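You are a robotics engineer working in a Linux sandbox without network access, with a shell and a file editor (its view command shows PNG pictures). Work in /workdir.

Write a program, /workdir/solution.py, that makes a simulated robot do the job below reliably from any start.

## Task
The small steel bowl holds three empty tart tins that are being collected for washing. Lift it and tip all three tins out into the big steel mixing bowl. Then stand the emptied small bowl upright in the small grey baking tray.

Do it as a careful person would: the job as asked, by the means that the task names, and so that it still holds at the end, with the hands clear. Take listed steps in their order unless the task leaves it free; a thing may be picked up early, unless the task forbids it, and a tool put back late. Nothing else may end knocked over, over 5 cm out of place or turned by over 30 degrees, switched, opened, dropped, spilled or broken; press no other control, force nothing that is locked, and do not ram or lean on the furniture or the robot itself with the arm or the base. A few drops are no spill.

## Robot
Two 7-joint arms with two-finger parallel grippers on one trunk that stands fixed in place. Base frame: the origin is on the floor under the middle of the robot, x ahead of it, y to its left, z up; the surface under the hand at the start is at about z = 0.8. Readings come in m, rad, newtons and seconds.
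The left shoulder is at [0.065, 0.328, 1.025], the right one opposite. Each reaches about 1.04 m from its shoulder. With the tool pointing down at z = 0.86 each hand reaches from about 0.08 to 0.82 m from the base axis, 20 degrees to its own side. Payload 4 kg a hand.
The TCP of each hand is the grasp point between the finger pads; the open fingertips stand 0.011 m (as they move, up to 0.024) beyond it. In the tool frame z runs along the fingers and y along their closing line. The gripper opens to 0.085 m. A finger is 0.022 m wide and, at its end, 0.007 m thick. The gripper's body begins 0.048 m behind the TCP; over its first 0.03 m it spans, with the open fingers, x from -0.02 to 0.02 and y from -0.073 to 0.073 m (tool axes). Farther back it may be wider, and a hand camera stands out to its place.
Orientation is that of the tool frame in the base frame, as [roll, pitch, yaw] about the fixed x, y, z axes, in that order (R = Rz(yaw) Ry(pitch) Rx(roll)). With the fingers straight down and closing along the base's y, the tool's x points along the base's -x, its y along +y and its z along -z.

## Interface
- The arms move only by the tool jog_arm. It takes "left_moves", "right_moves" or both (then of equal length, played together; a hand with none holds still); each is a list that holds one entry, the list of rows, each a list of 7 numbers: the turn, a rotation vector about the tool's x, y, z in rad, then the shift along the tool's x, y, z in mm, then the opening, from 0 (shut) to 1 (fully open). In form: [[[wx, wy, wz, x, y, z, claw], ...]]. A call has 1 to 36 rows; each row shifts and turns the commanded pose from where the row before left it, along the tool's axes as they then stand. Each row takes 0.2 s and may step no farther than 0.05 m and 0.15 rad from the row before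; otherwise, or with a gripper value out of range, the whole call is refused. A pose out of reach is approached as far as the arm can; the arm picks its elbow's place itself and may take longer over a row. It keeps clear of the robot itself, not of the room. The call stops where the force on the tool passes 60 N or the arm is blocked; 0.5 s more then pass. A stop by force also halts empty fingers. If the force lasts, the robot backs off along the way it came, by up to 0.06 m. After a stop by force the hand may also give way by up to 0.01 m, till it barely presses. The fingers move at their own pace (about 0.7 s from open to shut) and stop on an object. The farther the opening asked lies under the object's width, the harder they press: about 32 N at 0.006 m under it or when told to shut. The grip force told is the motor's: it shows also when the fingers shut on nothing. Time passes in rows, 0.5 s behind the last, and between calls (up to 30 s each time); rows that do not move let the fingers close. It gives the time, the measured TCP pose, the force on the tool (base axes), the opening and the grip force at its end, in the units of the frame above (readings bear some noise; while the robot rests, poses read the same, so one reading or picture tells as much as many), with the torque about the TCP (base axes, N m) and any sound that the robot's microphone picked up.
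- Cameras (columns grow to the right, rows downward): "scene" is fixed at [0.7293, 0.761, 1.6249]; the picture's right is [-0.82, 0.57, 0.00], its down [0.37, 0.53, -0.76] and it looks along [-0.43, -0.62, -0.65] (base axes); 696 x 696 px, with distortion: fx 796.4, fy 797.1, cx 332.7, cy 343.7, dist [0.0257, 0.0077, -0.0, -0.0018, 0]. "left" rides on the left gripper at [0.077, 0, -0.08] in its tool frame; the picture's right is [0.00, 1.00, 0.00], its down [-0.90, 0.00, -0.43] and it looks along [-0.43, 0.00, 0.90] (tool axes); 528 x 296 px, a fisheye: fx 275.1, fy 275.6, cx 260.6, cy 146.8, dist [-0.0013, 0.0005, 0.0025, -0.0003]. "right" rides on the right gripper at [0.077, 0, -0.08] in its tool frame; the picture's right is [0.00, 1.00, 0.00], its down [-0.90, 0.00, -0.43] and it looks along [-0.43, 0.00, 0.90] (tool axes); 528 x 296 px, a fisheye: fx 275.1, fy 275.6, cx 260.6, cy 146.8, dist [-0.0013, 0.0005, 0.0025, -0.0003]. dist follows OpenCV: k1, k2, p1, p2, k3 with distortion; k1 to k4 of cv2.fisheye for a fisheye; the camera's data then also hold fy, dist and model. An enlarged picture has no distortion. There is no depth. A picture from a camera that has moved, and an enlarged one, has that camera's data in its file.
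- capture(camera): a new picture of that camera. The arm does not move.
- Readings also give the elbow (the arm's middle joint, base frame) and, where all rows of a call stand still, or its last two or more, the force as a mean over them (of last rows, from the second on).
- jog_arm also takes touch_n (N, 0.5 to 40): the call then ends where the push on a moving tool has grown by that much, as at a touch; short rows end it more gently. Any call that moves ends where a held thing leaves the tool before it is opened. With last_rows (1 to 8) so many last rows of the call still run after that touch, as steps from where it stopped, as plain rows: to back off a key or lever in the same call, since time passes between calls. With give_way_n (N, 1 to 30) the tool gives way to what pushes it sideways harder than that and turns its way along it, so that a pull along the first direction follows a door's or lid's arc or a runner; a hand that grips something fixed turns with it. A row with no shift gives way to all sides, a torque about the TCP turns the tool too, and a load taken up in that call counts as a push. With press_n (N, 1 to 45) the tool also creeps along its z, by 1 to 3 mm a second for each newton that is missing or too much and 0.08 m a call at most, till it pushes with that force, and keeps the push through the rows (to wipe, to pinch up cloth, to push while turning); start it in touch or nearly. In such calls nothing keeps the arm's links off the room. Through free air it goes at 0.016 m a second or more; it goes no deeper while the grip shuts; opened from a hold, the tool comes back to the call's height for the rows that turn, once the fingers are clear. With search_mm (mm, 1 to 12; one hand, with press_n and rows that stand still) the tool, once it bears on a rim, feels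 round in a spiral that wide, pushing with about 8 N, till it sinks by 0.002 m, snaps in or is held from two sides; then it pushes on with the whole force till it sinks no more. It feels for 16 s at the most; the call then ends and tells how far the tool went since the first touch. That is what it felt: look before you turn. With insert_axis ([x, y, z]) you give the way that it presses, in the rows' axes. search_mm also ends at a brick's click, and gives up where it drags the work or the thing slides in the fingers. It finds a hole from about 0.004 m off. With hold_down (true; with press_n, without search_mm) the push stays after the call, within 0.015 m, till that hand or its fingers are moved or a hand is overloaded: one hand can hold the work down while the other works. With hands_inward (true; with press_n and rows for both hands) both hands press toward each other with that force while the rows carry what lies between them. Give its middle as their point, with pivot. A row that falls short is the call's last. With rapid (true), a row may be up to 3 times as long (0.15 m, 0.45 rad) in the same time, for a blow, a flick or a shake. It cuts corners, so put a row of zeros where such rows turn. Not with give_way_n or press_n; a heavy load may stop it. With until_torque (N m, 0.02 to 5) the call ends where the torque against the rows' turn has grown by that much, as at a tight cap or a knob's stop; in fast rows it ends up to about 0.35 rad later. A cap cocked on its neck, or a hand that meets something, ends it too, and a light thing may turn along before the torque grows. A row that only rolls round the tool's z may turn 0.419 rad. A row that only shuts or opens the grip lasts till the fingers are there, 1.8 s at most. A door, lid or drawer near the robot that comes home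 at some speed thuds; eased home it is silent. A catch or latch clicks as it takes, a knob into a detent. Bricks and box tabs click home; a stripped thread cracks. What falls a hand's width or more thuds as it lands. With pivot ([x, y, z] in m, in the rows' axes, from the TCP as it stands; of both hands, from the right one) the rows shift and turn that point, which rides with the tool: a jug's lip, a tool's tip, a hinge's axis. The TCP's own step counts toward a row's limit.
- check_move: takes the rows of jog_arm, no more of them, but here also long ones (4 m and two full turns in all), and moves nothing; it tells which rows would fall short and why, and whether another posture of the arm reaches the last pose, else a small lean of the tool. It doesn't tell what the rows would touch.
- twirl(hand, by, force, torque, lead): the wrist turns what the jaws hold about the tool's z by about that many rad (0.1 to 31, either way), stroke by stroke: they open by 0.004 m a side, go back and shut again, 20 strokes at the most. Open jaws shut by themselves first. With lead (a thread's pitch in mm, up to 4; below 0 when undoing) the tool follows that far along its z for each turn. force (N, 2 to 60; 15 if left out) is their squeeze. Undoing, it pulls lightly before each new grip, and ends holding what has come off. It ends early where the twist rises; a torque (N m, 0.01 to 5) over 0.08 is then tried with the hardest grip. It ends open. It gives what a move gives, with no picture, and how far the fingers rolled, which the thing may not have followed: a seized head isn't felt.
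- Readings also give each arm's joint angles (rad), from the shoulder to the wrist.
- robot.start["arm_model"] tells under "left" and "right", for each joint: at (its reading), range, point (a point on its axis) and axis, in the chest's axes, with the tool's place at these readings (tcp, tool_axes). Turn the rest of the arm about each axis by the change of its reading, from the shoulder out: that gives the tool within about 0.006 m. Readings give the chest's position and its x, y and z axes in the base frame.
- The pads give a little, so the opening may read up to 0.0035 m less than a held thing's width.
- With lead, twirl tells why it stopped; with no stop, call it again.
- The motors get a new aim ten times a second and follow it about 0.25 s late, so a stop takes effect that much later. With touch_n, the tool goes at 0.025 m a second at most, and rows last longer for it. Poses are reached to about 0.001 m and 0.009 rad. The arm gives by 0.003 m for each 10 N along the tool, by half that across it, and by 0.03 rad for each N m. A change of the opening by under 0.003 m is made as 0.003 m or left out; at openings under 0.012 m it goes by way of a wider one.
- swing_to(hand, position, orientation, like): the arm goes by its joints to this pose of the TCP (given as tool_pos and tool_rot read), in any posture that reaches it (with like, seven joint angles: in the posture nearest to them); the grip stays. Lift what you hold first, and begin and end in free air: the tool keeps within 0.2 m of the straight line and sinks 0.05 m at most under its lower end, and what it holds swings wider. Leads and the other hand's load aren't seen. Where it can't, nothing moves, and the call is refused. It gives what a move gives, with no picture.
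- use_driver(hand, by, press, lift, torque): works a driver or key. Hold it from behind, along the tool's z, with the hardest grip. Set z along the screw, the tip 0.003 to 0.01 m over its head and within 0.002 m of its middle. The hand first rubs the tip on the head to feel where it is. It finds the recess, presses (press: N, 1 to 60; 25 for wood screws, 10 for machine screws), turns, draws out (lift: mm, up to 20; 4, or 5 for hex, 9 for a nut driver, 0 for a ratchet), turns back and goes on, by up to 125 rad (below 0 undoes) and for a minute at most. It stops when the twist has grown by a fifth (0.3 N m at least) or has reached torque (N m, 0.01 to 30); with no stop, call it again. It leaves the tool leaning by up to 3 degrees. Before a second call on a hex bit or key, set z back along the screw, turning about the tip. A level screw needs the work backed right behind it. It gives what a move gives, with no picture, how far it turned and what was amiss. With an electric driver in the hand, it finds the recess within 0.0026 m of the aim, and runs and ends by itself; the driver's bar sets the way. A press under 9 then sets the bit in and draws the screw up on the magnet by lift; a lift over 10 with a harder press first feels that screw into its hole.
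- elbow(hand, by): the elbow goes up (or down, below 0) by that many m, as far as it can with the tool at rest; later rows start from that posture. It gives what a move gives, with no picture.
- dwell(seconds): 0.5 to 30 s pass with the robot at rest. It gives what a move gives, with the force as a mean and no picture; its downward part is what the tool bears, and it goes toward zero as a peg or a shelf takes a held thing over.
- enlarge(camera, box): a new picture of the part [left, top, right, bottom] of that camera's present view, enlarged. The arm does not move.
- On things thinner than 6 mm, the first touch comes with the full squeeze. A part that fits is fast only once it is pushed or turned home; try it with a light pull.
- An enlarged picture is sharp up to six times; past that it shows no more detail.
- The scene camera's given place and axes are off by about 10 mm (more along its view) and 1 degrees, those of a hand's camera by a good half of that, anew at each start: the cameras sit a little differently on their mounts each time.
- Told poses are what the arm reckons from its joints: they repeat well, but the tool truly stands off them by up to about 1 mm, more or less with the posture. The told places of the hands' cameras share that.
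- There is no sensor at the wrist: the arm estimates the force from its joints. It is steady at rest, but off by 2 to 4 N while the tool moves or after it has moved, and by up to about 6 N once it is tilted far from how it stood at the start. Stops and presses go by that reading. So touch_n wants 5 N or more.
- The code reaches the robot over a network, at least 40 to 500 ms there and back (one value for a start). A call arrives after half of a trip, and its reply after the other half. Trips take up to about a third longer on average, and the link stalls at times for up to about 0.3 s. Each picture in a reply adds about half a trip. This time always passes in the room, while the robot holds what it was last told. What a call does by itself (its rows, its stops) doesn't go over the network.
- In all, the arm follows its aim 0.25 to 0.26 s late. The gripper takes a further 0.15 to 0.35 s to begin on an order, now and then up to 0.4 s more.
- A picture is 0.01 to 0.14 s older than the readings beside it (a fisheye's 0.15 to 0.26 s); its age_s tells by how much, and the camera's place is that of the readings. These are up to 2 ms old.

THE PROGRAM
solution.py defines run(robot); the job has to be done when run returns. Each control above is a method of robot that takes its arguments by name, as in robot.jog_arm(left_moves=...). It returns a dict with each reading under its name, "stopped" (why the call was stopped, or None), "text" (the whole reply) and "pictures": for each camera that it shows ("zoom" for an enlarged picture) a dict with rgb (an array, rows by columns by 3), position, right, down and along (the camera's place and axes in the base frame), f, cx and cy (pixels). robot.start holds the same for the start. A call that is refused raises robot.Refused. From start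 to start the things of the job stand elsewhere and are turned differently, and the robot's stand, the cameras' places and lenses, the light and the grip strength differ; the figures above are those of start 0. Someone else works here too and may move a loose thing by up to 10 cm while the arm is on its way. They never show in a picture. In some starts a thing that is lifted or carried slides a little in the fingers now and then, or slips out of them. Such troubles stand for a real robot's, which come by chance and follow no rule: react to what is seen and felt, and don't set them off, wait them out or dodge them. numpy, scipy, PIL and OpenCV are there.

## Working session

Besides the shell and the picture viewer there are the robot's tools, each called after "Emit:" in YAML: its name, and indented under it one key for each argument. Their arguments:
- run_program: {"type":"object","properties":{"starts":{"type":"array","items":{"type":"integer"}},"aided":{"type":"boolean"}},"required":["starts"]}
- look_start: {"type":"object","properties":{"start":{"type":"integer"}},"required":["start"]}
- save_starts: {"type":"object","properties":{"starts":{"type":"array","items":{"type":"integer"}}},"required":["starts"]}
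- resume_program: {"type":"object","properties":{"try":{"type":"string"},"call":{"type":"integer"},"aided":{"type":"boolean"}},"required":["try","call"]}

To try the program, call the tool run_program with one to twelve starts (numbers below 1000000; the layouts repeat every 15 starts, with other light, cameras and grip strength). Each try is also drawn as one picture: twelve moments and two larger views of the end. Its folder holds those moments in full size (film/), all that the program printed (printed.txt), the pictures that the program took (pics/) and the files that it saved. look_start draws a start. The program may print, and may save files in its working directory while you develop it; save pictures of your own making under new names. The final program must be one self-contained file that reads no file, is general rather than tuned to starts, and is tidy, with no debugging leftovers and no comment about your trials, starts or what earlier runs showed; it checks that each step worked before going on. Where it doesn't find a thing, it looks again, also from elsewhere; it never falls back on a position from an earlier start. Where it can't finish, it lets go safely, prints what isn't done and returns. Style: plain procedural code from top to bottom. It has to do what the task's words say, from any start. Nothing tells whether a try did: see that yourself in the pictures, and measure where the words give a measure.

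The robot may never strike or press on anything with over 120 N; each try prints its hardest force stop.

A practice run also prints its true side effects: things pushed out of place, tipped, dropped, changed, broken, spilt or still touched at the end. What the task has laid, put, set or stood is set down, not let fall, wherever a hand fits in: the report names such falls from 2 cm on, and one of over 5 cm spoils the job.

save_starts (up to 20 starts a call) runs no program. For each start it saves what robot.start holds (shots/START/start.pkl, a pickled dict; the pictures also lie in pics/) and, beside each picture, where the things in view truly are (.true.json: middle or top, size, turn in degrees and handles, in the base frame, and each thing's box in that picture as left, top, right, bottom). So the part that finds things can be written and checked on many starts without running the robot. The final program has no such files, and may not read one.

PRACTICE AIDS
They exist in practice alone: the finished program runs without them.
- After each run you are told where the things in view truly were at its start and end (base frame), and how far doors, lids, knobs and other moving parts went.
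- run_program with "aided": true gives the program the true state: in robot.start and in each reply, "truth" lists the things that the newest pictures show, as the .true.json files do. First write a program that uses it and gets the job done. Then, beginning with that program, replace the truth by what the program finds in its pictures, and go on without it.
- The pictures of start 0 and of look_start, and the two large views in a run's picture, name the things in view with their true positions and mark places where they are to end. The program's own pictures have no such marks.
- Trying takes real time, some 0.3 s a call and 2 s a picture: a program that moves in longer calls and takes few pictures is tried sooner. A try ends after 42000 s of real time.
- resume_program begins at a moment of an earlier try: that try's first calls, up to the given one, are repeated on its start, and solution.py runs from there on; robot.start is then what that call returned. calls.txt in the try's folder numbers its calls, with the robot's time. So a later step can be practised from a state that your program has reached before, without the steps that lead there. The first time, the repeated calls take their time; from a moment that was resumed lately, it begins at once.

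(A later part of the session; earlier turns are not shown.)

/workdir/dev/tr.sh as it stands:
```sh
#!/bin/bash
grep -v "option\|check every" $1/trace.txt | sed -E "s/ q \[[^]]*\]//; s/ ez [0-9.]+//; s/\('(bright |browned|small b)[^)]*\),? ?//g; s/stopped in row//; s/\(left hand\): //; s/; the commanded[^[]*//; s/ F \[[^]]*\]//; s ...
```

Emit:
run_program:
  starts: [150,151,152,153,154,155,156,157,158,159,160,161]
  aided: true

```text
start 150: the program ran to its end; ended at 106 s after 54 calls; force stops 0; side effects: none; picture: runs/015_start150/film.png
truly, at the start (base frame, m): small steel bowl middle [0.3, 0.489, 0.83], turned 52.0 degrees; steel mixing bowl middle [0.38, 0.082, 0.845], turned 81.0 degrees; bright tart tin middle [0.3, 0.489, 0.819], turned 53.0 degrees; small baking tray top [0.422, -0.26, 0.803], turned 92.0 degrees; tart shell middle [0.606, -0.102, 0.841], turned 29.0 degrees; tart shell middle [0.661, 0.058, 0.901], turned -30.0 degrees; tart shell middle [0.684, -0.012, 0.901], turned 157.0 degrees; custard jug middle [0.596, 0.224, 0.86], turned -98.0 degrees; small baking tray middle [0.422, -0.26, 0.808], turned 92.0 degrees; tart shell middle [0.625, 0.023, 0.841], turned 146.0 degrees; tart shell middle [0.631, -0.171, 0.841], turned 59.0 degrees; tart shell middle [0.675, -0.226, 0.871], turned -26.0 degrees
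truly, at the end (base frame, m): small steel bowl middle [0.416, -0.256, 0.834], turned 146.0 degrees; steel mixing bowl middle [0.38, 0.082, 0.845], turned 81.0 degrees; bright tart tin middle [0.395, 0.078, 0.831], turned -48.0 degrees; browned tart tin middle [0.353, 0.068, 0.826], turned -106.0 degrees; bright tart tin middle [0.377, 0.079, 0.811], turned 47.0 degrees; tart shell middle [0.606, -0.102, 0.841], turned 29.0 degrees; tart shell middle [0.661, 0.058, 0.901], turned -30.0 degrees; tart shell middle [0.625, 0.023, 0.841], turned 146.0 degrees; small baking tray middle [0.422, -0.26, 0.808], turned 92.0 degrees; tart shell middle [0.684, -0.012, 0.901], turned 157.0 degrees; tart shell middle [0.639, -0.162, 0.871], turned -165.0 degrees; tart shell middle [0.631, -0.171, 0.841], turned 59.0 degrees; custard jug middle [0.596, 0.224, 0.86], turned -98.0 degrees; tart shell middle [0.671, 0.08, 0.841], turned 97.0 degrees; tart shell middle [0.71, 0.112, 0.901], turned -52.0 degrees; tart shell middle [0.732, 0.043, 0.901], turned -90.0 degrees
The small bowl slipped out of the fingers; it is picked up again.
Done: the tins are tipped into the mixing bowl and the small bowl stands in the tray.

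start 151: the program ran to its end; ended at 167 s after 90 calls; force stops 0; side effects: weighing cup is still touched; picture: runs/015_start151/film.png
truly, at the start (base frame, m): small steel bowl middle [0.297, 0.277, 0.83], turned -54.0 degrees; steel mixing bowl middle [0.384, 0.067, 0.845], turned 98.0 degrees; bright tart tin middle [0.297, 0.277, 0.819], turned -52.0 degrees; small baking tray top [0.442, -0.22, 0.803], turned 96.0 degrees; small baking tray middle [0.442, -0.22, 0.808], turned 96.0 degrees; tart shell middle [0.617, -0.052, 0.841], turned 33.0 degrees; tart shell middle [0.646, -0.119, 0.841], turned 62.0 degrees; custard jug middle [0.588, 0.273, 0.86], turned -94.0 degrees; tart shell middle [0.694, -0.171, 0.871], turned -22.0 degrees; tart shell middle [0.663, 0.111, 0.901], turned -27.0 degrees
truly, at the end (base frame, m): small steel bowl middle [0.455, -0.272, 1.046], turned 88.0 degrees; steel mixing bowl middle [0.391, 0.05, 0.845], turned 99.0 degrees; bright tart tin middle [0.38, 0.047, 0.811], turned -180.0 degrees; browned tart tin middle [0.382, 0.174, 0.807], turned -59.0 degrees; bright tart tin middle [0.322, 0.265, 0.807], turned -79.0 degrees; small baking tray top [0.442, -0.22, 0.803], turned 96.0 degrees; small baking tray middle [0.442, -0.22, 0.808], turned 96.0 degrees; tart shell middle [0.653, -0.11, 0.871], turned -162.0 degrees; tart shell middle [0.646, -0.119, 0.841], turned 62.0 degrees; tart shell middle [0.694, -0.171, 0.871], turned -22.0 degrees; tart shell middle [0.617, -0.052, 0.841], turned 33.0 degrees; tart shell middle [0.767, -0.166, 0.871], turned 86.0 degrees; tart shell middle [0.689, 0.042, 0.901], turned 160.0 degrees; pastry brush middle [0.644, -0.47, 0.806], turned 100.0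 degrees; tart shell middle [0.629, 0.074, 0.841], turned 149.0 degrees; tart shell middle [0.663, 0.111, 0.901], turned -27.0 degrees
The small bowl slipped out of the fingers; it is picked up again.
The small bowl slipped out of the fingers; it is picked up again.
Not done: standing the small bowl in the tray (the small bowl was not found).

start 152: the program ran to its end; ended at 187 s after 80 calls; force stops 0; side effects: none; picture: runs/015_start152/film.png
truly, at the start (base frame, m): small steel bowl middle [0.338, 0.241, 0.83], turned 164.0 degrees; steel mixing bowl middle [0.355, -0.043, 0.845], turned 14.0 degrees; bright tart tin middle [0.338, 0.241, 0.819], turned 165.0 degrees; small baking tray top [0.38, -0.331, 0.803], turned 93.0 degrees; tart shell middle [0.564, -0.174, 0.841], turned 29.0 degrees; custard jug middle [0.554, 0.152, 0.86], turned -97.0 degrees; tart shell middle [0.59, -0.242, 0.841], turned 59.0 degrees; tart shell middle [0.642, -0.084, 0.901], turned 157.0 degrees; tart shell middle [0.634, -0.297, 0.871], turned -26.0 degrees; small baking tray middle [0.38, -0.331, 0.808], turned 93.0 degrees; tart shell middle [0.62, -0.013, 0.901], turned -30.0 degrees; tart shell middle [0.584, -0.048, 0.841], turned 146.0 degrees; tart shell middle [0.713, -0.099, 0.901], turned -175.0 degrees; tart shell middle [0.669, 0.041, 0.901], turned -52.0 degrees; tart shell middle [0.691, -0.029, 0.901], turned -90.0 degrees; tart shell middle [0.708, -0.296, 0.871], turned 83.0 degrees
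truly, at the end (base frame, m): small steel bowl middle [0.374, -0.346, 0.834], turned -161.0 degrees; steel mixing bowl middle [0.356, -0.042, 0.845], turned 13.0 degrees; bright tart tin middle [0.348, -0.025, 0.825], turned -46.0 degrees; browned tart tin middle [0.334, -0.079, 0.832], turned -3.0 degrees; bright tart tin middle [0.355, -0.042, 0.811], turned -16.0 degrees; small baking tray top [0.381, -0.331, 0.803], turned 93.0 degrees; small baking tray middle [0.381, -0.331, 0.808], turned 93.0 degrees; tart shell middle [0.564, -0.174, 0.841], turned 29.0 degrees; tart shell middle [0.584, -0.048, 0.841], turned 146.0 degrees; tart shell middle [0.62, -0.013, 0.901], turned -30.0 degrees; pastry brush middle [0.568, -0.593, 0.806], turned 97.0 degrees; tart shell middle [0.642, -0.084, 0.901], turned 157.0 degrees; custard jug middle [0.554, 0.152, 0.86], turned -97.0 degrees; tart shell middle [0.597, -0.234, 0.871], turned -165.0 degrees
The small bowl slipped out of the fingers; it is picked up again.
Done: the tins are tipped into the mixing bowl and the small bowl stands in the tray.

start 153: the program ran to its end; ended at 157 s after 68 calls; force stops 0; side effects: none; picture: runs/015_start153/film.png
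truly, at the start (base frame, m): small steel bowl middle [0.362, 0.314, 0.83], turned -34.0 degrees; steel mixing bowl middle [0.364, 0.124, 0.845], turned 17.0 degrees; bright tart tin middle [0.362, 0.314, 0.819], turned -32.0 degrees; small baking tray top [0.418, -0.26, 0.803], turned 96.0 degrees; custard jug middle [0.565, 0.232, 0.86], turned -94.0 degrees; tart shell middle [0.639, 0.07, 0.901], turned -27.0 degrees; tart shell middle [0.593, -0.093, 0.841], turned 32.0 degrees; tart shell middle [0.685, 0.127, 0.901], turned -49.0 degrees; small baking tray middle [0.418, -0.26, 0.808], turned 96.0 degrees; tart shell middle [0.666, 0.001, 0.901], turned 160.0 degrees; tart shell middle [0.605, 0.033, 0.841], turned 149.0 degrees; tart shell middle [0.648, 0.093, 0.841], turned 100.0 degrees; tart shell middle [0.711, 0.059, 0.901], turned -87.0 degrees; tart shell middle [0.669, -0.212, 0.871], turned -23.0 degrees; grey rag middle [0.597, 0.411, 0.813], its own corners [[0.63, 0.4, 0.801], [0.615, 0.481, 0.816], [0.578, 0.497, 0.817], [0.545, 0.331, 0.801]], 35% lying open; tart shell middle [0.757, 0.115, 0.901], turned 91.0 degrees
truly, at the end (base frame, m): small steel bowl middle [0.419, -0.274, 0.834], turned -68.0 degrees; steel mixing bowl middle [0.365, 0.122, 0.845], turned 18.0 degrees; bright tart tin middle [0.369, 0.133, 0.822], turned 99.0 degrees; browned tart tin middle [0.359, 0.092, 0.819], turned 122.0 degrees; bright tart tin middle [0.367, 0.13, 0.818], turned 103.0 degrees; small baking tray top [0.418, -0.26, 0.803], turned 96.0 degrees; tart shell middle [0.639, 0.07, 0.901], turned -27.0 degrees; tart shell middle [0.605, 0.033, 0.841], turned 149.0 degrees; tart shell middle [0.593, -0.093, 0.841], turned 32.0 degrees; tart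 shell middle [0.666, 0.001, 0.901], turned 160.0 degrees; custard jug middle [0.565, 0.232, 0.86], turned -94.0 degrees; tart shell middle [0.629, -0.151, 0.871], turned -162.0 degrees; tart shell middle [0.648, 0.093, 0.841], turned 100.0 degrees; tart shell middle [0.685, 0.127, 0.901], turned -49.0 degrees; tart shell middle [0.711, 0.059, 0.901], turned -87.0 degrees; tart shell middle [0.622, -0.16, 0.841], turned 62.0 degrees
The small bowl slipped out of the fingers; it is picked up again.
Done: the tins are tipped into the mixing bowl and the small bowl stands in the tray.

start 154: the program ran to its end; ended at 150 s after 88 calls; force stops 0; side effects: weighing cup is still touched; picture: runs/015_start154/film.png
truly, at the start (base frame, m): small steel bowl middle [0.199, 0.411, 0.83], turned -173.0 degrees; steel mixing bowl middle [0.276, 0.143, 0.845], turned -1.0 degrees; bright tart tin middle [0.199, 0.411, 0.819], turned -172.0 degrees; small baking tray top [0.359, -0.267, 0.803], turned 96.0 degrees; tart shell middle [0.577, 0.065, 0.901], turned -26.0 degrees; tart shell middle [0.604, -0.004, 0.901], turned 161.0 degrees; tart shell middle [0.544, 0.028, 0.841], turned 150.0 degrees; tart shell middle [0.532, -0.098, 0.841], turned 33.0 degrees; tart shell middle [0.622, 0.122, 0.901], turned -48.0 degrees; tart shell middle [0.649, 0.055, 0.901], turned -86.0 degrees; tart shell middle [0.585, 0.088, 0.841], turned 101.0 degrees; tart shell middle [0.676, -0.015, 0.901], turned -171.0 degrees; custard jug middle [0.501, 0.226, 0.86], turned -94.0 degrees; tart shell middle [0.694, 0.111, 0.901], turned 92.0 degrees; tart shell middle [0.61, -0.217, 0.871], turned -22.0 degrees; tart shell middle [0.72, 0.043, 0.901],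 turned 112.0 degrees
truly, at the end (base frame, m): small steel bowl middle [0.371, -0.337, 1.045], turned -67.0 degrees; steel mixing bowl middle [0.278, 0.144, 0.845], turned -3.0 degrees; bright tart tin middle [0.296, 0.13, 0.828], turned 6.0 degrees; browned tart tin middle [0.295, 0.13, 0.824], turned 78.0 degrees; bright tart tin middle [0.276, 0.144, 0.811], turned -114.0 degrees; small baking tray top [0.359, -0.267, 0.803], turned 96.0 degrees; small baking tray middle [0.359, -0.267, 0.808], turned 96.0 degrees; tart shell middle [0.569, -0.156, 0.871], turned -162.0 degrees; tart shell middle [0.61, -0.217, 0.871], turned -22.0 degrees; tart shell middle [0.532, -0.098, 0.841], turned 33.0 degrees; tart shell middle [0.683, -0.211, 0.871], turned 87.0 degrees; pastry brush middle [0.562, -0.517, 0.806], turned 100.0 degrees; tart shell middle [0.604, -0.004, 0.901], turned 161.0 degrees; tart shell middle [0.544, 0.028, 0.841], turned 150.0 degrees; tart shell middle [0.577, 0.065, 0.901], turned -26.0 degrees; tart shell middle [0.676, -0.015, 0.901], turned -171.0 degrees
The small bowl slipped out of the fingers; it is picked up again.
The small bowl slipped out of the fingers; it is picked up again.
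Not done: standing the small bowl in the tray (the small bowl was not found).

start 155: the program ran to its end; ended at 174 s after 81 calls; force stops 0; side effects: none; picture: runs/015_start155/film.png
truly, at the start (base frame, m): small steel bowl middle [0.418, 0.3, 0.83], turned 55.0 degrees; steel mixing bowl middle [0.384, 0.063, 0.845], turned -138.0 degrees; bright tart tin middle [0.418, 0.3, 0.819], turned 57.0 degrees; small baking tray top [0.448, -0.254, 0.803], turned 97.0 degrees; small baking tray middle [0.448, -0.254, 0.808], turned 97.0 degrees; tart shell middle [0.62, -0.084, 0.841], turned 33.0 degrees; custard jug middle [0.587, 0.241, 0.86], turned -93.0 degrees; tart shell middle [0.692, 0.011, 0.901], turned 161.0 degrees; tart shell middle [0.664, 0.08, 0.901], turned -26.0 degrees; tart shell middle [0.651, -0.15, 0.841], turned 63.0 degrees; tart shell middle [0.631, 0.043, 0.841], turned 150.0 degrees
truly, at the end (base frame, m): small steel bowl middle [0.447, -0.258, 0.834], turned -45.0 degrees; steel mixing bowl middle [0.384, 0.063, 0.845], turned -139.0 degrees; bright tart tin middle [0.391, 0.107, 0.832], turned 6.0 degrees; browned tart tin middle [0.346, 0.028, 0.834], turned 44.0 degrees; bright tart tin middle [0.382, 0.067, 0.811], turned -99.0 degrees; small baking tray top [0.448, -0.254, 0.803], turned 97.0 degrees; small baking tray middle [0.448, -0.254, 0.808], turned 97.0 degrees; tart shell middle [0.62, -0.084, 0.841], turned 33.0 degrees; tart shell middle [0.631, 0.043, 0.841], turned 150.0 degrees; tart shell middle [0.664, 0.08, 0.901], turned -26.0 degrees; tart shell middle [0.692, 0.011, 0.901], turned 161.0 degrees; tart shell middle [0.658, -0.141, 0.871], turned -161.0 degrees; tart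 shell middle [0.651, -0.15, 0.841], turned 63.0 degrees; custard jug middle [0.587, 0.241, 0.86], turned -93.0 degrees; tart shell middle [0.672, 0.103, 0.841], turned 101.0 degrees
The small bowl slipped out of the fingers; it is picked up again.
Done: the tins are tipped into the mixing bowl and the small bowl stands in the tray.

start 156: the program ran to its end; ended at 349 s after 152 calls; force stops 0; side effects: none; picture: runs/015_start156/film.png
truly, at the start (base frame, m): small steel bowl middle [0.357, 0.438, 0.83], turned -89.0 degrees; steel mixing bowl middle [0.393, -0.014, 0.845], turned 58.0 degrees; bright tart tin middle [0.357, 0.438, 0.819], turned -88.0 degrees; small baking tray top [0.428, -0.295, 0.803], turned 92.0 degrees; small baking tray middle [0.428, -0.295, 0.808], turned 92.0 degrees; tart shell middle [0.615, -0.14, 0.841], turned 28.0 degrees; tart shell middle [0.694, -0.052, 0.901], turned 156.0 degrees; tart shell middle [0.673, 0.019, 0.901], turned -31.0 degrees
truly, at the end (base frame, m): small steel bowl middle [0.429, -0.3, 0.834], turned 10.0 degrees; steel mixing bowl middle [0.397, -0.012, 0.845], turned 58.0 degrees; bright tart tin middle [0.389, 0.007, 0.828], turned 148.0 degrees; browned tart tin middle [0.389, 0.007, 0.824], turned 148.0 degrees; bright tart tin middle [0.396, -0.016, 0.811], turned 173.0 degrees; small baking tray top [0.428, -0.295, 0.803], turned 92.0 degrees; small baking tray middle [0.428, -0.295, 0.808], turned 92.0 degrees; tart shell middle [0.615, -0.14, 0.841], turned 28.0 degrees; tart shell middle [0.636, -0.015, 0.841], turned 145.0 degrees; tart shell middle [0.673, 0.019, 0.901], turned -31.0 degrees; tart shell middle [0.694, -0.052, 0.901], turned 156.0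 degrees; tart shell middle [0.647, -0.201, 0.871], turned -166.0 degrees
The small bowl slipped out of the fingers; it is picked up again.
The small bowl slipped out of the fingers; it is picked up again.
The small bowl slipped out of the fingers; it is picked up again.
The small bowl slipped out of the fingers; it is picked up again.
Done: the tins are tipped into the mixing bowl and the small bowl stands in the tray.

start 157: the program ran to its end; ended at 202 s after 83 calls; force stops 0; side effects: none; picture: runs/015_start157/film.png
truly, at the start (base frame, m): small steel bowl middle [0.279, 0.363, 0.83], turned 70.0 degrees; steel mixing bowl middle [0.335, -0.02, 0.845], turned 164.0 degrees; bright tart tin middle [0.279, 0.363, 0.819], turned 72.0 degrees; small baking tray top [0.3, -0.359, 0.803], turned 83.0 degrees; tart shell middle [0.598, -0.157, 0.901], turned 148.0 degrees; tart shell middle [0.506, -0.233, 0.841], turned 20.0 degrees; tart shell middle [0.587, -0.084, 0.901], turned -39.0 degrees; tart shell middle [0.546, -0.113, 0.841], turned 137.0 degrees; tart shell middle [0.556, -0.366, 0.871], turned -35.0 degrees; tart shell middle [0.665, -0.183, 0.901], turned 176.0 degrees; tart shell middle [0.654, -0.11, 0.901], turned -99.0 degrees; tart shell middle [0.644, -0.038, 0.901], turned -61.0 degrees; tart shell middle [0.6, -0.063, 0.841], turned 88.0 degrees; tart shell middle [0.629, -0.377, 0.871], turned 74.0 degrees; small baking tray middle [0.3, -0.359, 0.808], turned 83.0 degrees; tart shell middle [0.722, -0.137, 0.901], turned 100.0 degrees
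truly, at the end (base frame, m): small steel bowl middle [0.292, -0.372, 0.834], turned 39.0 degrees; steel mixing bowl middle [0.335, -0.02, 0.845], turned 164.0 degrees; bright tart tin middle [0.354, 0.024, 0.839], turned -35.0 degrees; browned tart tin middle [0.323, -0.029, 0.824], turned -48.0 degrees; bright tart tin middle [0.333, -0.02, 0.811], turned -22.0 degrees; small baking tray top [0.3, -0.359, 0.803], turned 83.0 degrees; pastry brush middle [0.443, -0.648, 0.806], turned 87.0 degrees; tart shell middle [0.587, -0.084, 0.901], turned -39.0 degrees; tart shell middle [0.546, -0.113, 0.841], turned 137.0 degrees; tart shell middle [0.506, -0.233, 0.841], turned 20.0 degrees; small baking tray middle [0.3, -0.359, 0.808], turned 83.0 degrees; tart shell middle [0.598, -0.157, 0.901], turned 148.0 degrees; custard jug middle [0.548, 0.09, 0.86], turned -107.0 degrees; oil cup middle [0.529, -0.728, 0.835], turned 83.0 degrees; tart shell middle [0.556, -0.366, 0.871], turned -35.0 degrees; tart shell middle [0.53, -0.298, 0.871], turned -175.0 degrees
The small bowl slipped out of the fingers; it is picked up again.
Done: the tins are tipped into the mixing bowl and the small bowl stands in the tray.

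start 158: the program ran to its end; ended at 165 s after 83 calls; force stops 0; side effects: none; picture: runs/015_start158/film.png
truly, at the start (base frame, m): small steel bowl middle [0.238, 0.43, 0.83], turned -68.0 degrees; steel mixing bowl middle [0.356, 0.269, 0.845], turned 99.0 degrees; bright tart tin middle [0.238, 0.43, 0.819], turned -66.0 degrees; small baking tray top [0.409, -0.225, 0.803], turned 96.0 degrees; tart shell middle [0.628, 0.107, 0.901], turned -27.0 degrees; tart shell middle [0.583, -0.057, 0.841], turned 33.0 degrees; tart shell middle [0.655, 0.038, 0.901], turned 161.0 degrees; tart shell middle [0.595, 0.07, 0.841], turned 149.0 degrees; grey rag middle [0.584, 0.447, 0.813], its own corners [[0.617, 0.436, 0.801], [0.602, 0.517, 0.816], [0.565, 0.533, 0.817], [0.533, 0.367, 0.801]], 35% lying open; custard jug middle [0.553, 0.268, 0.86], turned -94.0 degrees; tart shell middle [0.612, -0.123, 0.841], turned 62.0 degrees; small baking tray middle [0.409, -0.225, 0.808], turned 96.0 degrees; tart shell middle [0.7, 0.096, 0.901], turned -87.0 degrees; tart shell middle [0.674, 0.164, 0.901], turned -48.0 degrees; tart shell middle [0.637, 0.13, 0.841], turned 101.0 degrees; tart shell middle [0.727, 0.027, 0.901], turned -171.0 degrees
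truly, at the end (base frame, m): small steel bowl middle [0.413, -0.225, 0.834], turned 116.0 degrees; steel mixing bowl middle [0.354, 0.27, 0.845], turned 99.0 degrees; bright tart tin middle [0.347, 0.314, 0.833], turned 146.0 degrees; browned tart tin middle [0.307, 0.243, 0.838], turned 94.0 degrees; bright tart tin middle [0.35, 0.272, 0.811], turned 143.0 degrees; small baking tray top [0.409, -0.225, 0.803], turned 96.0 degrees; custard jug middle [0.553, 0.268, 0.86], turned -94.0 degrees; tart shell middle [0.628, 0.107, 0.901], turned -27.0 degrees; tart shell middle [0.595, 0.07, 0.841], turned 149.0 degrees; tart shell middle [0.674, 0.164, 0.901], turned -48.0 degrees; tart shell middle [0.655, 0.038, 0.901], turned 161.0 degrees; tart shell middle [0.7, 0.096, 0.901], turned -87.0 degrees; tart shell middle [0.583, -0.057, 0.841], turned 33.0 degrees; tart shell middle [0.746, 0.152, 0.901], turned 92.0 degrees; tart shell middle [0.727, 0.027, 0.901], turned -171.0 degrees; tart shell middle [0.62, -0.115, 0.871], turned -162.0 degrees
The small bowl slipped out of the fingers; it is picked up again.
Done: the tins are tipped into the mixing bowl and the small bowl stands in the tray.

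start 159: the program ran to its end; ended at 244 s after 94 calls; force stops 0; side effects: weighing cup tipped; weighing cup is still touched; weighing cup was dropped, not set down; picture: runs/015_start159/film.png
truly, at the start (base frame, m): small steel bowl middle [0.265, 0.26, 0.83], turned 53.0 degrees; steel mixing bowl middle [0.371, 0.044, 0.845], turned 90.0 degrees; bright tart tin middle [0.265, 0.26, 0.819], turned 54.0 degrees; small baking tray top [0.343, -0.336, 0.803], turned 88.0 degrees; custard jug middle [0.551, 0.133, 0.86], turned -102.0 degrees; tart shell middle [0.604, -0.037, 0.901], turned -34.0 degrees; tart shell middle [0.537, -0.193, 0.841], turned 25.0 degrees; tart shell middle [0.622, -0.109, 0.901], turned 153.0 degrees; tart shell middle [0.657, 0.013, 0.901], turned -56.0 degrees; tart shell middle [0.566, -0.069, 0.841], turned 142.0 degrees; small baking tray middle [0.343, -0.336, 0.808], turned 88.0 degrees; tart shell middle [0.616, -0.015, 0.841], turned 93.0 degrees
truly, at the end (base frame, m): small steel bowl middle [0.068, -0.219, 0.782], turned -85.0 degrees; steel mixing bowl middle [0.372, 0.045, 0.845], turned 90.0 degrees; bright tart tin middle [0.369, 0.061, 0.829], turned -72.0 degrees; browned tart tin middle [0.351, 0.017, 0.829], turned 4.0 degrees; bright tart tin middle [0.37, 0.041, 0.811], turned -19.0 degrees; small baking tray top [0.343, -0.336, 0.803], turned 88.0 degrees; tart shell middle [0.566, -0.255, 0.871], turned -170.0 degrees; small baking tray middle [0.343, -0.336, 0.808], turned 88.0 degrees; tart shell middle [0.537, -0.193, 0.841], turned 25.0 degrees; tart shell middle [0.558, -0.263, 0.841], turned 55.0 degrees; tart shell middle [0.598, -0.321, 0.871], turned -30.0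 degrees; tart shell middle [0.622, -0.109, 0.901], turned 153.0 degrees; tart shell middle [0.604, -0.037, 0.901], turned -34.0 degrees; tart shell middle [0.672, -0.325, 0.871], turned 79.0 degrees; tart shell middle [0.691, -0.129, 0.901], turned -179.0 degrees; pastry brush middle [0.51, -0.611, 0.806], turned 92.0 degrees
The small bowl slipped out of the fingers; it is picked up again.
Not done: standing the small bowl in the tray (the small bowl was not found).

start 160: the program ran to its end; ended at 98 s after 55 calls; force stops 0; side effects: none; picture: runs/015_start160/film.png
truly, at the start (base frame, m): small steel bowl middle [0.358, 0.469, 0.83], turned 104.0 degrees; steel mixing bowl middle [0.289, 0.215, 0.845], turned 71.0 degrees; bright tart tin middle [0.358, 0.469, 0.819], turned 105.0 degrees; small baking tray top [0.365, -0.241, 0.803], turned 97.0 degrees; custard jug middle [0.504, 0.253, 0.86], turned -93.0 degrees; tart shell middle [0.581, 0.093, 0.901], turned -26.0 degrees; tart shell middle [0.609, 0.024, 0.901], turned 161.0 degrees; tart shell middle [0.564, -0.002, 0.871], turned -170.0 degrees; grey rag middle [0.533, 0.432, 0.813], its own corners [[0.566, 0.422, 0.801], [0.55, 0.503, 0.816], [0.513, 0.519, 0.817], [0.483, 0.352, 0.801]], 35% lying open; tart shell middle [0.548, 0.055, 0.841], turned 150.0 degrees; tart shell middle [0.537, -0.071, 0.841], turned 33.0 degrees; tart shell middle [0.626, 0.15, 0.901], turned -48.0 degrees; tart shell middle [0.653, 0.083, 0.901], turned -86.0 degrees; tart shell middle [0.589, 0.116, 0.841], turned 101.0 degrees; tart shell middle [0.68, 0.014, 0.901], turned -171.0 degrees; tart shell middle [0.698, 0.139, 0.901], turned 92.0 degrees
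truly, at the end (base frame, m): small steel bowl middle [0.366, -0.242, 0.834], turned 165.0 degrees; steel mixing bowl middle [0.289, 0.216, 0.845], turned 71.0 degrees; bright tart tin middle [0.279, 0.202, 0.817], turned -34.0 degrees; browned tart tin middle [0.317, 0.247, 0.832], turned -51.0 degrees; bright tart tin middle [0.281, 0.203, 0.811], turned 30.0 degrees; small baking tray top [0.365, -0.241, 0.803], turned 97.0 degrees; tart shell middle [0.581, 0.093, 0.901], turned -26.0 degrees; custard jug middle [0.504, 0.253, 0.86], turned -93.0 degrees; tart shell middle [0.548, 0.055, 0.841], turned 150.0 degrees; tart shell middle [0.564, -0.002, 0.871], turned -170.0 degrees; tart shell middle [0.609, 0.024, 0.901], turned 161.0 degrees; tart shell middle [0.626, 0.15, 0.901], turned -48.0 degrees; tart shell middle [0.589, 0.116, 0.841], turned 101.0 degrees; tart shell middle [0.537, -0.071, 0.841], turned 33.0 degrees; tart shell middle [0.653, 0.083, 0.901], turned -86.0 degrees; tart shell middle [0.575, -0.129, 0.871], turned -161.0 degrees
The small bowl slipped out of the fingers; it is picked up again.
Done: the tins are tipped into the mixing bowl and the small bowl stands in the tray.

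start 161: the program ran to its end; ended at 215 s after 88 calls; force stops 0; side effects: weighing cup tipped; weighing cup is still touched; weighing cup was dropped, not set down; picture: runs/015_start161/film.png
truly, at the start (base frame, m): small steel bowl middle [0.324, 0.31, 0.83], turned 175.0 degrees; steel mixing bowl middle [0.329, 0.053, 0.845], turned 142.0 degrees; bright tart tin middle [0.324, 0.31, 0.819], turned 177.0 degrees; small baking tray top [0.347, -0.312, 0.803], turned 86.0 degrees; custard jug middle [0.572, 0.15, 0.86], turned -104.0 degrees; tart shell middle [0.547, -0.175, 0.841], turned 23.0 degrees; tart shell middle [0.634, -0.094, 0.901], turned 151.0 degrees; tart shell middle [0.619, -0.022, 0.901], turned -36.0 degrees; tart shell middle [0.58, -0.053, 0.841], turned 140.0 degrees; tart shell middle [0.565, -0.246, 0.841], turned 53.0 degrees; small baking tray middle [0.347, -0.312, 0.808], turned 86.0 degrees; tart shell middle [0.674, 0.027, 0.901], turned -58.0 degrees; grey rag middle [0.632, 0.321, 0.813], its own corners [[0.663, 0.305, 0.801], [0.662, 0.387, 0.816], [0.628, 0.41, 0.817], [0.569, 0.251, 0.801]], 35% lying open; tart shell middle [0.688, -0.044, 0.901], turned -96.0 degrees; tart shell middle [0.703, -0.117, 0.901], turned 179.0 degrees; tart shell middle [0.631, -0.001, 0.841], turned 91.0 degrees
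truly, at the end (base frame, m): small steel bowl middle [0.179, -0.234, 0.777], turned -70.0 degrees; steel mixing bowl middle [0.329, 0.053, 0.845], turned 142.0 degrees; bright tart tin middle [0.339, 0.076, 0.837], turned 134.0 degrees; browned tart tin middle [0.355, 0.092, 0.839], turned -178.0 degrees; bright tart tin middle [0.327, 0.049, 0.811], turned -136.0 degrees; small baking tray top [0.347, -0.312, 0.803], turned 86.0 degrees; small baking tray middle [0.347, -0.312, 0.808], turned 86.0 degrees; tart shell middle [0.574, -0.238, 0.871], turned -172.0 degrees; tart shell middle [0.565, -0.246, 0.841], turned 53.0 degrees; tart shell middle [0.547, -0.175, 0.841], turned 23.0 degrees; tart shell middle [0.603, -0.305, 0.871], turned -32.0 degrees; tart shell middle [0.634, -0.094, 0.901], turned 151.0 degrees; tart shell middle [0.676, -0.312, 0.871], turned 77.0 degrees; tart shell middle [0.619, -0.022, 0.901], turned -36.0 degrees; pastry brush middle [0.505, -0.592, 0.806], turned 90.0 degrees; tart shell middle [0.703, -0.117, 0.901], turned 179.0 degrees
The small bowl slipped out of the fingers; it is picked up again.
Not done: standing the small bowl in the tray (the small bowl was not found).
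```

```bash
cd /workdir && for s in 151 154 156; do dev/tr.sh runs/015_start$s | sed -n '/INJECTED/,$p' | grep -v "swing_to\| c left\| c scene\| c right\|rim 0.05\|fallen 0.[0-4]" | head -$([ $s = 156 ] && echo 44 || echo 17) | cut -c1-150; echo; done; for s in 159 161; do dev/tr.sh runs/015_start$s | grep -B3 -A3 INJECTED | cut -c1-150; done
```

```text
INJECTED at [0.3619, 0.119, 0.9919]
16 j 3 t 43.6 p [0.3618, 0.1191, 0.992] w 0.0 18.2  [([0.336, 0.204, 0.841], 77)]
17 dwell left t 46.4 p [0.3618, 0.1191, 0.992] w 0.0 19.1  [([0.336, 0.204, 0.841], 77)]
18 j 2 t 47.6 p [0.3615, 0.1195, 1.0507] w 0.0 18.1  [([0.336, 0.204, 0.841], 77)]
22 j 4 t 54.4 p [0.3605, 0.1561, 1.0947] w 0.0851 0.0  [([0.336, 0.204, 0.841], 77)]
    fallen 0.634 [ 0.333  0.216  0.862 -0.091  0.052]
    fallen 0.84 [ 0.332  0.237  0.847 -1.317 -0.209]
46 j 4 t 117.2 p [0.344, 0.1608, 1.0345] w 0.0851 0.0  [([0.336, 0.204, 0.841], 77)]
47 j 16 t 124.4 p [0.338, 0.198, 0.8789] w 0.0851 0.0  [([0.336, 0.204, 0.841], 77)]
48 j 4 t 126.6 p [0.3381, 0.1979, 0.8799] w 0.0607 22.6  [([0.335, 0.206, 0.841], 77)]
49 j 8 t 129.1 p [0.3377, 0.1982, 1.0228] w 0.0607 22.8  [([0.335, 0.207, 0.984], 77)]
51 j 9 t 132.0 p [0.3485, 0.033, 0.9723] w 0.0583 22.7  [([0.356, 0.045, 0.936], 68)]
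    >> heard: thud
    rim 0.09 0.94 [0.394 0.055 0.884]
54 j 1 t 134.1 p [0.3641, 0.0112, 0.9742] w 0.0583 22.6  [([0.371, 0.024, 0.938], 69)]
    rim 0.09 0.958 [0.395 0.055 0.882]
56 j 8 t 137.3 p [0.3961, 0.0575, 1.01] w 0.0583 22.1  [([0.39, 0.05, 0.972], 104)]

INJECTED at [0.2606, 0.0621, 1.006]
19 j 3 t 46.5 p [0.2607, 0.0621, 1.006] w 0.0 28.5  [([0.277, 0.138, 0.845], 77)]
20 dwell left t 49.2 p [0.2607, 0.0621, 1.006] w 0.0 28.1  [([0.277, 0.138, 0.845], 77)]
21 j 2 t 50.4 p [0.2597, 0.0625, 1.0501] w 0.0 28.2  [([0.277, 0.138, 0.845], 77)]
25 j 4 t 56.7 p [0.4953, 0.2664, 1.0945] w 0.0853 0.2  [([0.277, 0.138, 0.845], 77)]
    fallen 0.83 [ 0.288  0.169  0.854 -1.28   0.329]
45 j 4 t 105.6 p [0.2681, 0.0924, 1.0402] w 0.0853 0.1  [([0.277, 0.138, 0.845], 77)]
46 j 17 t 112.8 p [0.2772, 0.1311, 0.8849] w 0.0853 0.2  [([0.277, 0.138, 0.845], 77)]
47 j 4 t 114.9 p [0.2773, 0.1309, 0.8853] w 0.0609 34.6  [([0.277, 0.14, 0.845], 77)]
48 j 7 t 117.0 p [0.2781, 0.131, 1.0226] w 0.0609 34.5  [([0.278, 0.14, 0.982], 77)]
50 j 4 t 118.8 p [0.2475, 0.0973, 0.9734] w 0.0609 34.2  [([0.251, 0.106, 0.933], 77)]
    rim 0.09 0.961 [0.277 0.145 0.888]
52 j 8 t 121.6 p [0.2789, 0.1469, 1.0097] w 0.0609 34.4  [([0.269, 0.135, 0.971], 112)]
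53 j 2 t 122.8 p [0.2785, 0.1469, 1.0094] w 0.0609 34.2  [([0.268, 0.136, 0.971], 111)]
54 j 8 t 125.1 p [0.2461, 0.1008, 0.9745] w 0.0609 33.9  [([0.25, 0.11, 0.934], 76)]
56 j 24 t 130.9 p [0.36, -0.261, 0.9923] w 0.0592 27.9  [([0.364, -0.292, 0.97], 36)]
    tray 0.823 [ 0.362 -0.274  0.816  1.676]

INJECTED at [0.3902, -0.0717, 0.9917]
35 j 3 t 72.6 p [0.3902, -0.0717, 0.9916] w 0.0 36.1  [([0.391, -0.012, 0.846], 78)]
36 dwell left t 75.4 p [0.3902, -0.0717, 0.9916] w 0.0 36.5  [([0.391, -0.012, 0.846], 78)]
37 j 2 t 76.6 p [0.391, -0.0711, 1.0509] w 0.0 36.8  [([0.391, -0.012, 0.846], 78)]
41 j 4 t 84.6 p [0.2976, -0.0388, 1.0946] w 0.0853 0.1  [([0.391, -0.012, 0.846], 78)]
    fallen 0.821 [ 0.406  0.014  0.85  -1.172  0.651]
61 j 4 t 132.6 p [0.3691, -0.0516, 1.0382] w 0.0853 0.0  [([0.391, -0.012, 0.846], 78)]
62 j 17 t 140.0 p [0.3868, -0.0191, 0.882] w 0.0853 0.0  [([0.391, -0.012, 0.846], 78)]
63 j 4 t 142.2 p [0.3866, -0.0196, 0.8824] w 0.06 43.3  [([0.391, -0.011, 0.846], 76)]
64 j 8 t 143.8 p [0.3869, -0.0198, 0.9536] w 0.0252 1.8 STOP  5 the held thing left the tool[([0.39, -0.013, 0.846], 78)]
65 dwell left t 146.7 p [0.3867, -0.0197, 0.9534] w 0.0 36.3  [([0.39, -0.013, 0.846], 78)]
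66 j 4 t 148.2 p [0.3871, -0.0198, 1.0507] w 0.0 36.2  [([0.39, -0.013, 0.846], 78)]
70 j 4 t 157.6 p [0.297, -0.0393, 1.0947] w 0.0853 0.0  [([0.39, -0.013, 0.846], 78)]
    fallen 0.84 [ 0.403  0.014  0.85  -1.221  0.573]
90 j 4 t 206.2 p [0.3721, -0.053, 1.0383] w 0.0853 0.1  [([0.39, -0.013, 0.846], 78)]
91 j 16 t 213.3 p [0.3868, -0.0206, 0.8824] w 0.0853 0.2  [([0.39, -0.013, 0.846], 78)]
92 j 4 t 215.5 p [0.3864, -0.0211, 0.8824] w 0.06 43.3  [([0.39, -0.013, 0.846], 76)]
93 j 8 t 217.3 p [0.3871, -0.0209, 0.975] w 0.0484 1.1 STOP  6 the held thing left the tool[([0.404, 0.004, 0.845], 20)]
94 dwell left t 220.1 p [0.3869, -0.0211, 0.975] w 0.0 36.5  [([0.397, -0.012, 0.834], 0)]
95 j 3 t 221.5 p [0.3869, -0.0207, 1.0505] w 0.0 35.8  [([0.397, -0.012, 0.834], 0)]
99 j 4 t 229.7 p [0.309, -0.0327, 1.0949] w 0.0853 0.1  [([0.397, -0.012, 0.834], 0)]
    fallen 0.97 [ 0.397 -0.011  0.867 -0.028 -0.017]
109 j 4 t 252.5 p [0.3736, -0.0538, 1.0337] w 0.0252 0.2  [([0.397, -0.012, 0.834], 0)]
110 j 17 t 259.8 p [0.3747, -0.053, 0.8735] w 0.0252 0.1  [([0.397, -0.012, 0.835], 1)]
111 j 4 t 262.0 p [0.3742, -0.0529, 0.8763] w 0.0076 45.1  [([0.397, -0.013, 0.835], 2)]
112 j 7 t 264.2 p [0.3741, -0.0529, 1.0049] w 0.0052 42.7  [([0.393, -0.019, 0.955], 14)]
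113 j 1 t 265.2 p [0.3741, -0.054, 1.0272] w 0.0052 43.2  [([0.393, -0.02, 0.977], 13)]
115 j 18 t 269.9 p [0.4075, 0.4281, 0.9961] w 0.0052 42.3  [([0.361, 0.439, 0.955], 2)]
116 j 4 t 271.6 p [0.4052, 0.4276, 0.9166] w 0.0048 41.8  [([0.358, 0.438, 0.876], 2)]
117 j 15 t 275.1 p [0.4075, 0.4273, 0.8713] w 0.0048 42.6 STOP  14 the force on the tool changed by as much as was asked[([0.36, 0.439, 0.831], 1)]
118 j 4 t 277.3 p [0.4075, 0.4273, 0.8713] w 0.026 0.0  [([0.36, 0.438, 0.83], 0)]
119 j 7 t 279.5 p [0.4207, 0.4241, 0.9402] w 0.026 0.1  [([0.36, 0.438, 0.83], 0)]
120 j 4 t 281.6 p [0.4215, 0.4243, 1.0493] w 0.0853 0.1  [([0.36, 0.438, 0.83], 0)]
    chosen 0.0
126 j 7 t 292.0 p [0.4327, 0.4356, 0.9219] w 0.0428 0.1  [([0.36, 0.438, 0.83], 0)]
128 j 8 t 296.3 p [0.4041, 0.4607, 0.8644] w 0.0428 0.0  [([0.36, 0.438, 0.83], 0)]
130 j 4 t 299.3 p [0.4039, 0.4604, 0.8645] w 0.006 43.4  [([0.361, 0.441, 0.831], 1)]
131 j 7 t 301.5 p [0.4033, 0.4609, 0.9942] w 0.006 43.5  [([0.36, 0.44, 0.961], 1)]
133 j 21 t 306.8 p [0.3751, -0.0936, 1.0057] w 0.006 42.9  [([0.361, -0.064, 0.958], 29)]
    rim 0.09 0.965 [ 0.398 -0.012  0.886]
135 j 17 t 311.5 p [0.4423, -0.0021, 0.9964] w 0.0056 43.2  [([0.394, -0.023, 0.971], 106)]
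136 j 2 t 312.7 p [0.4424, -0.0025, 0.996] w 0.0056 43.2  [([0.394, -0.023, 0.97], 106)]
137 j 17 t 316.9 p [0.3808, -0.0914, 1.0066] w 0.0056 42.8  [([0.368, -0.061, 0.958], 27)]
    ridges 0.001

23 j 17 t 54.4 p [0.3524, -0.0349, 1.0066] w 0.0056 21.9  [([0.341, -0.005, 0.956], 27)]
24 c left [([0.341, -0.005, 0.956], 28), ('steel m', [0.371, 0.044, 0.845], 0), ]
    ridges 0.003
INJECTED at [0.3245, -0.1191, 0.9988]
26 j 3 t 59.3 p [0.3246, -0.119, 0.9989] w 0.0 19.3  [([0.069, -0.223, 0.782], 77)]
27 dwell left t 62.1 p [0.3246, -0.119, 0.9989] w 0.0 19.3  [([0.068, -0.219, 0.782], 77)]
28 j 2 t 63.3 p [0.3246, -0.1189, 1.05] w 0.0 19.8  [([0.068, -0.219, 0.782], 77)]
23 j 17 t 49.6 p [0.3124, -0.0301, 1.007] w 0.0048 22.7  [([0.299, -0.001, 0.957], 29)]
24 c left [([0.298, -0.001, 0.957], 29), ('steel m', [0.329, 0.053, 0.845], 0), ]
    ridges 0.007
INJECTED at [0.2882, -0.2124, 0.9911]
26 j 3 t 55.5 p [0.2882, -0.2124, 0.991] w 0.0 20.2  [([0.18, -0.228, 0.778], 96)]
    >> heard: thud
27 dwell left t 58.1 p [0.2881, -0.2124, 0.9911] w 0.0 20.3  [([0.18, -0.228, 0.778], 96)]
```

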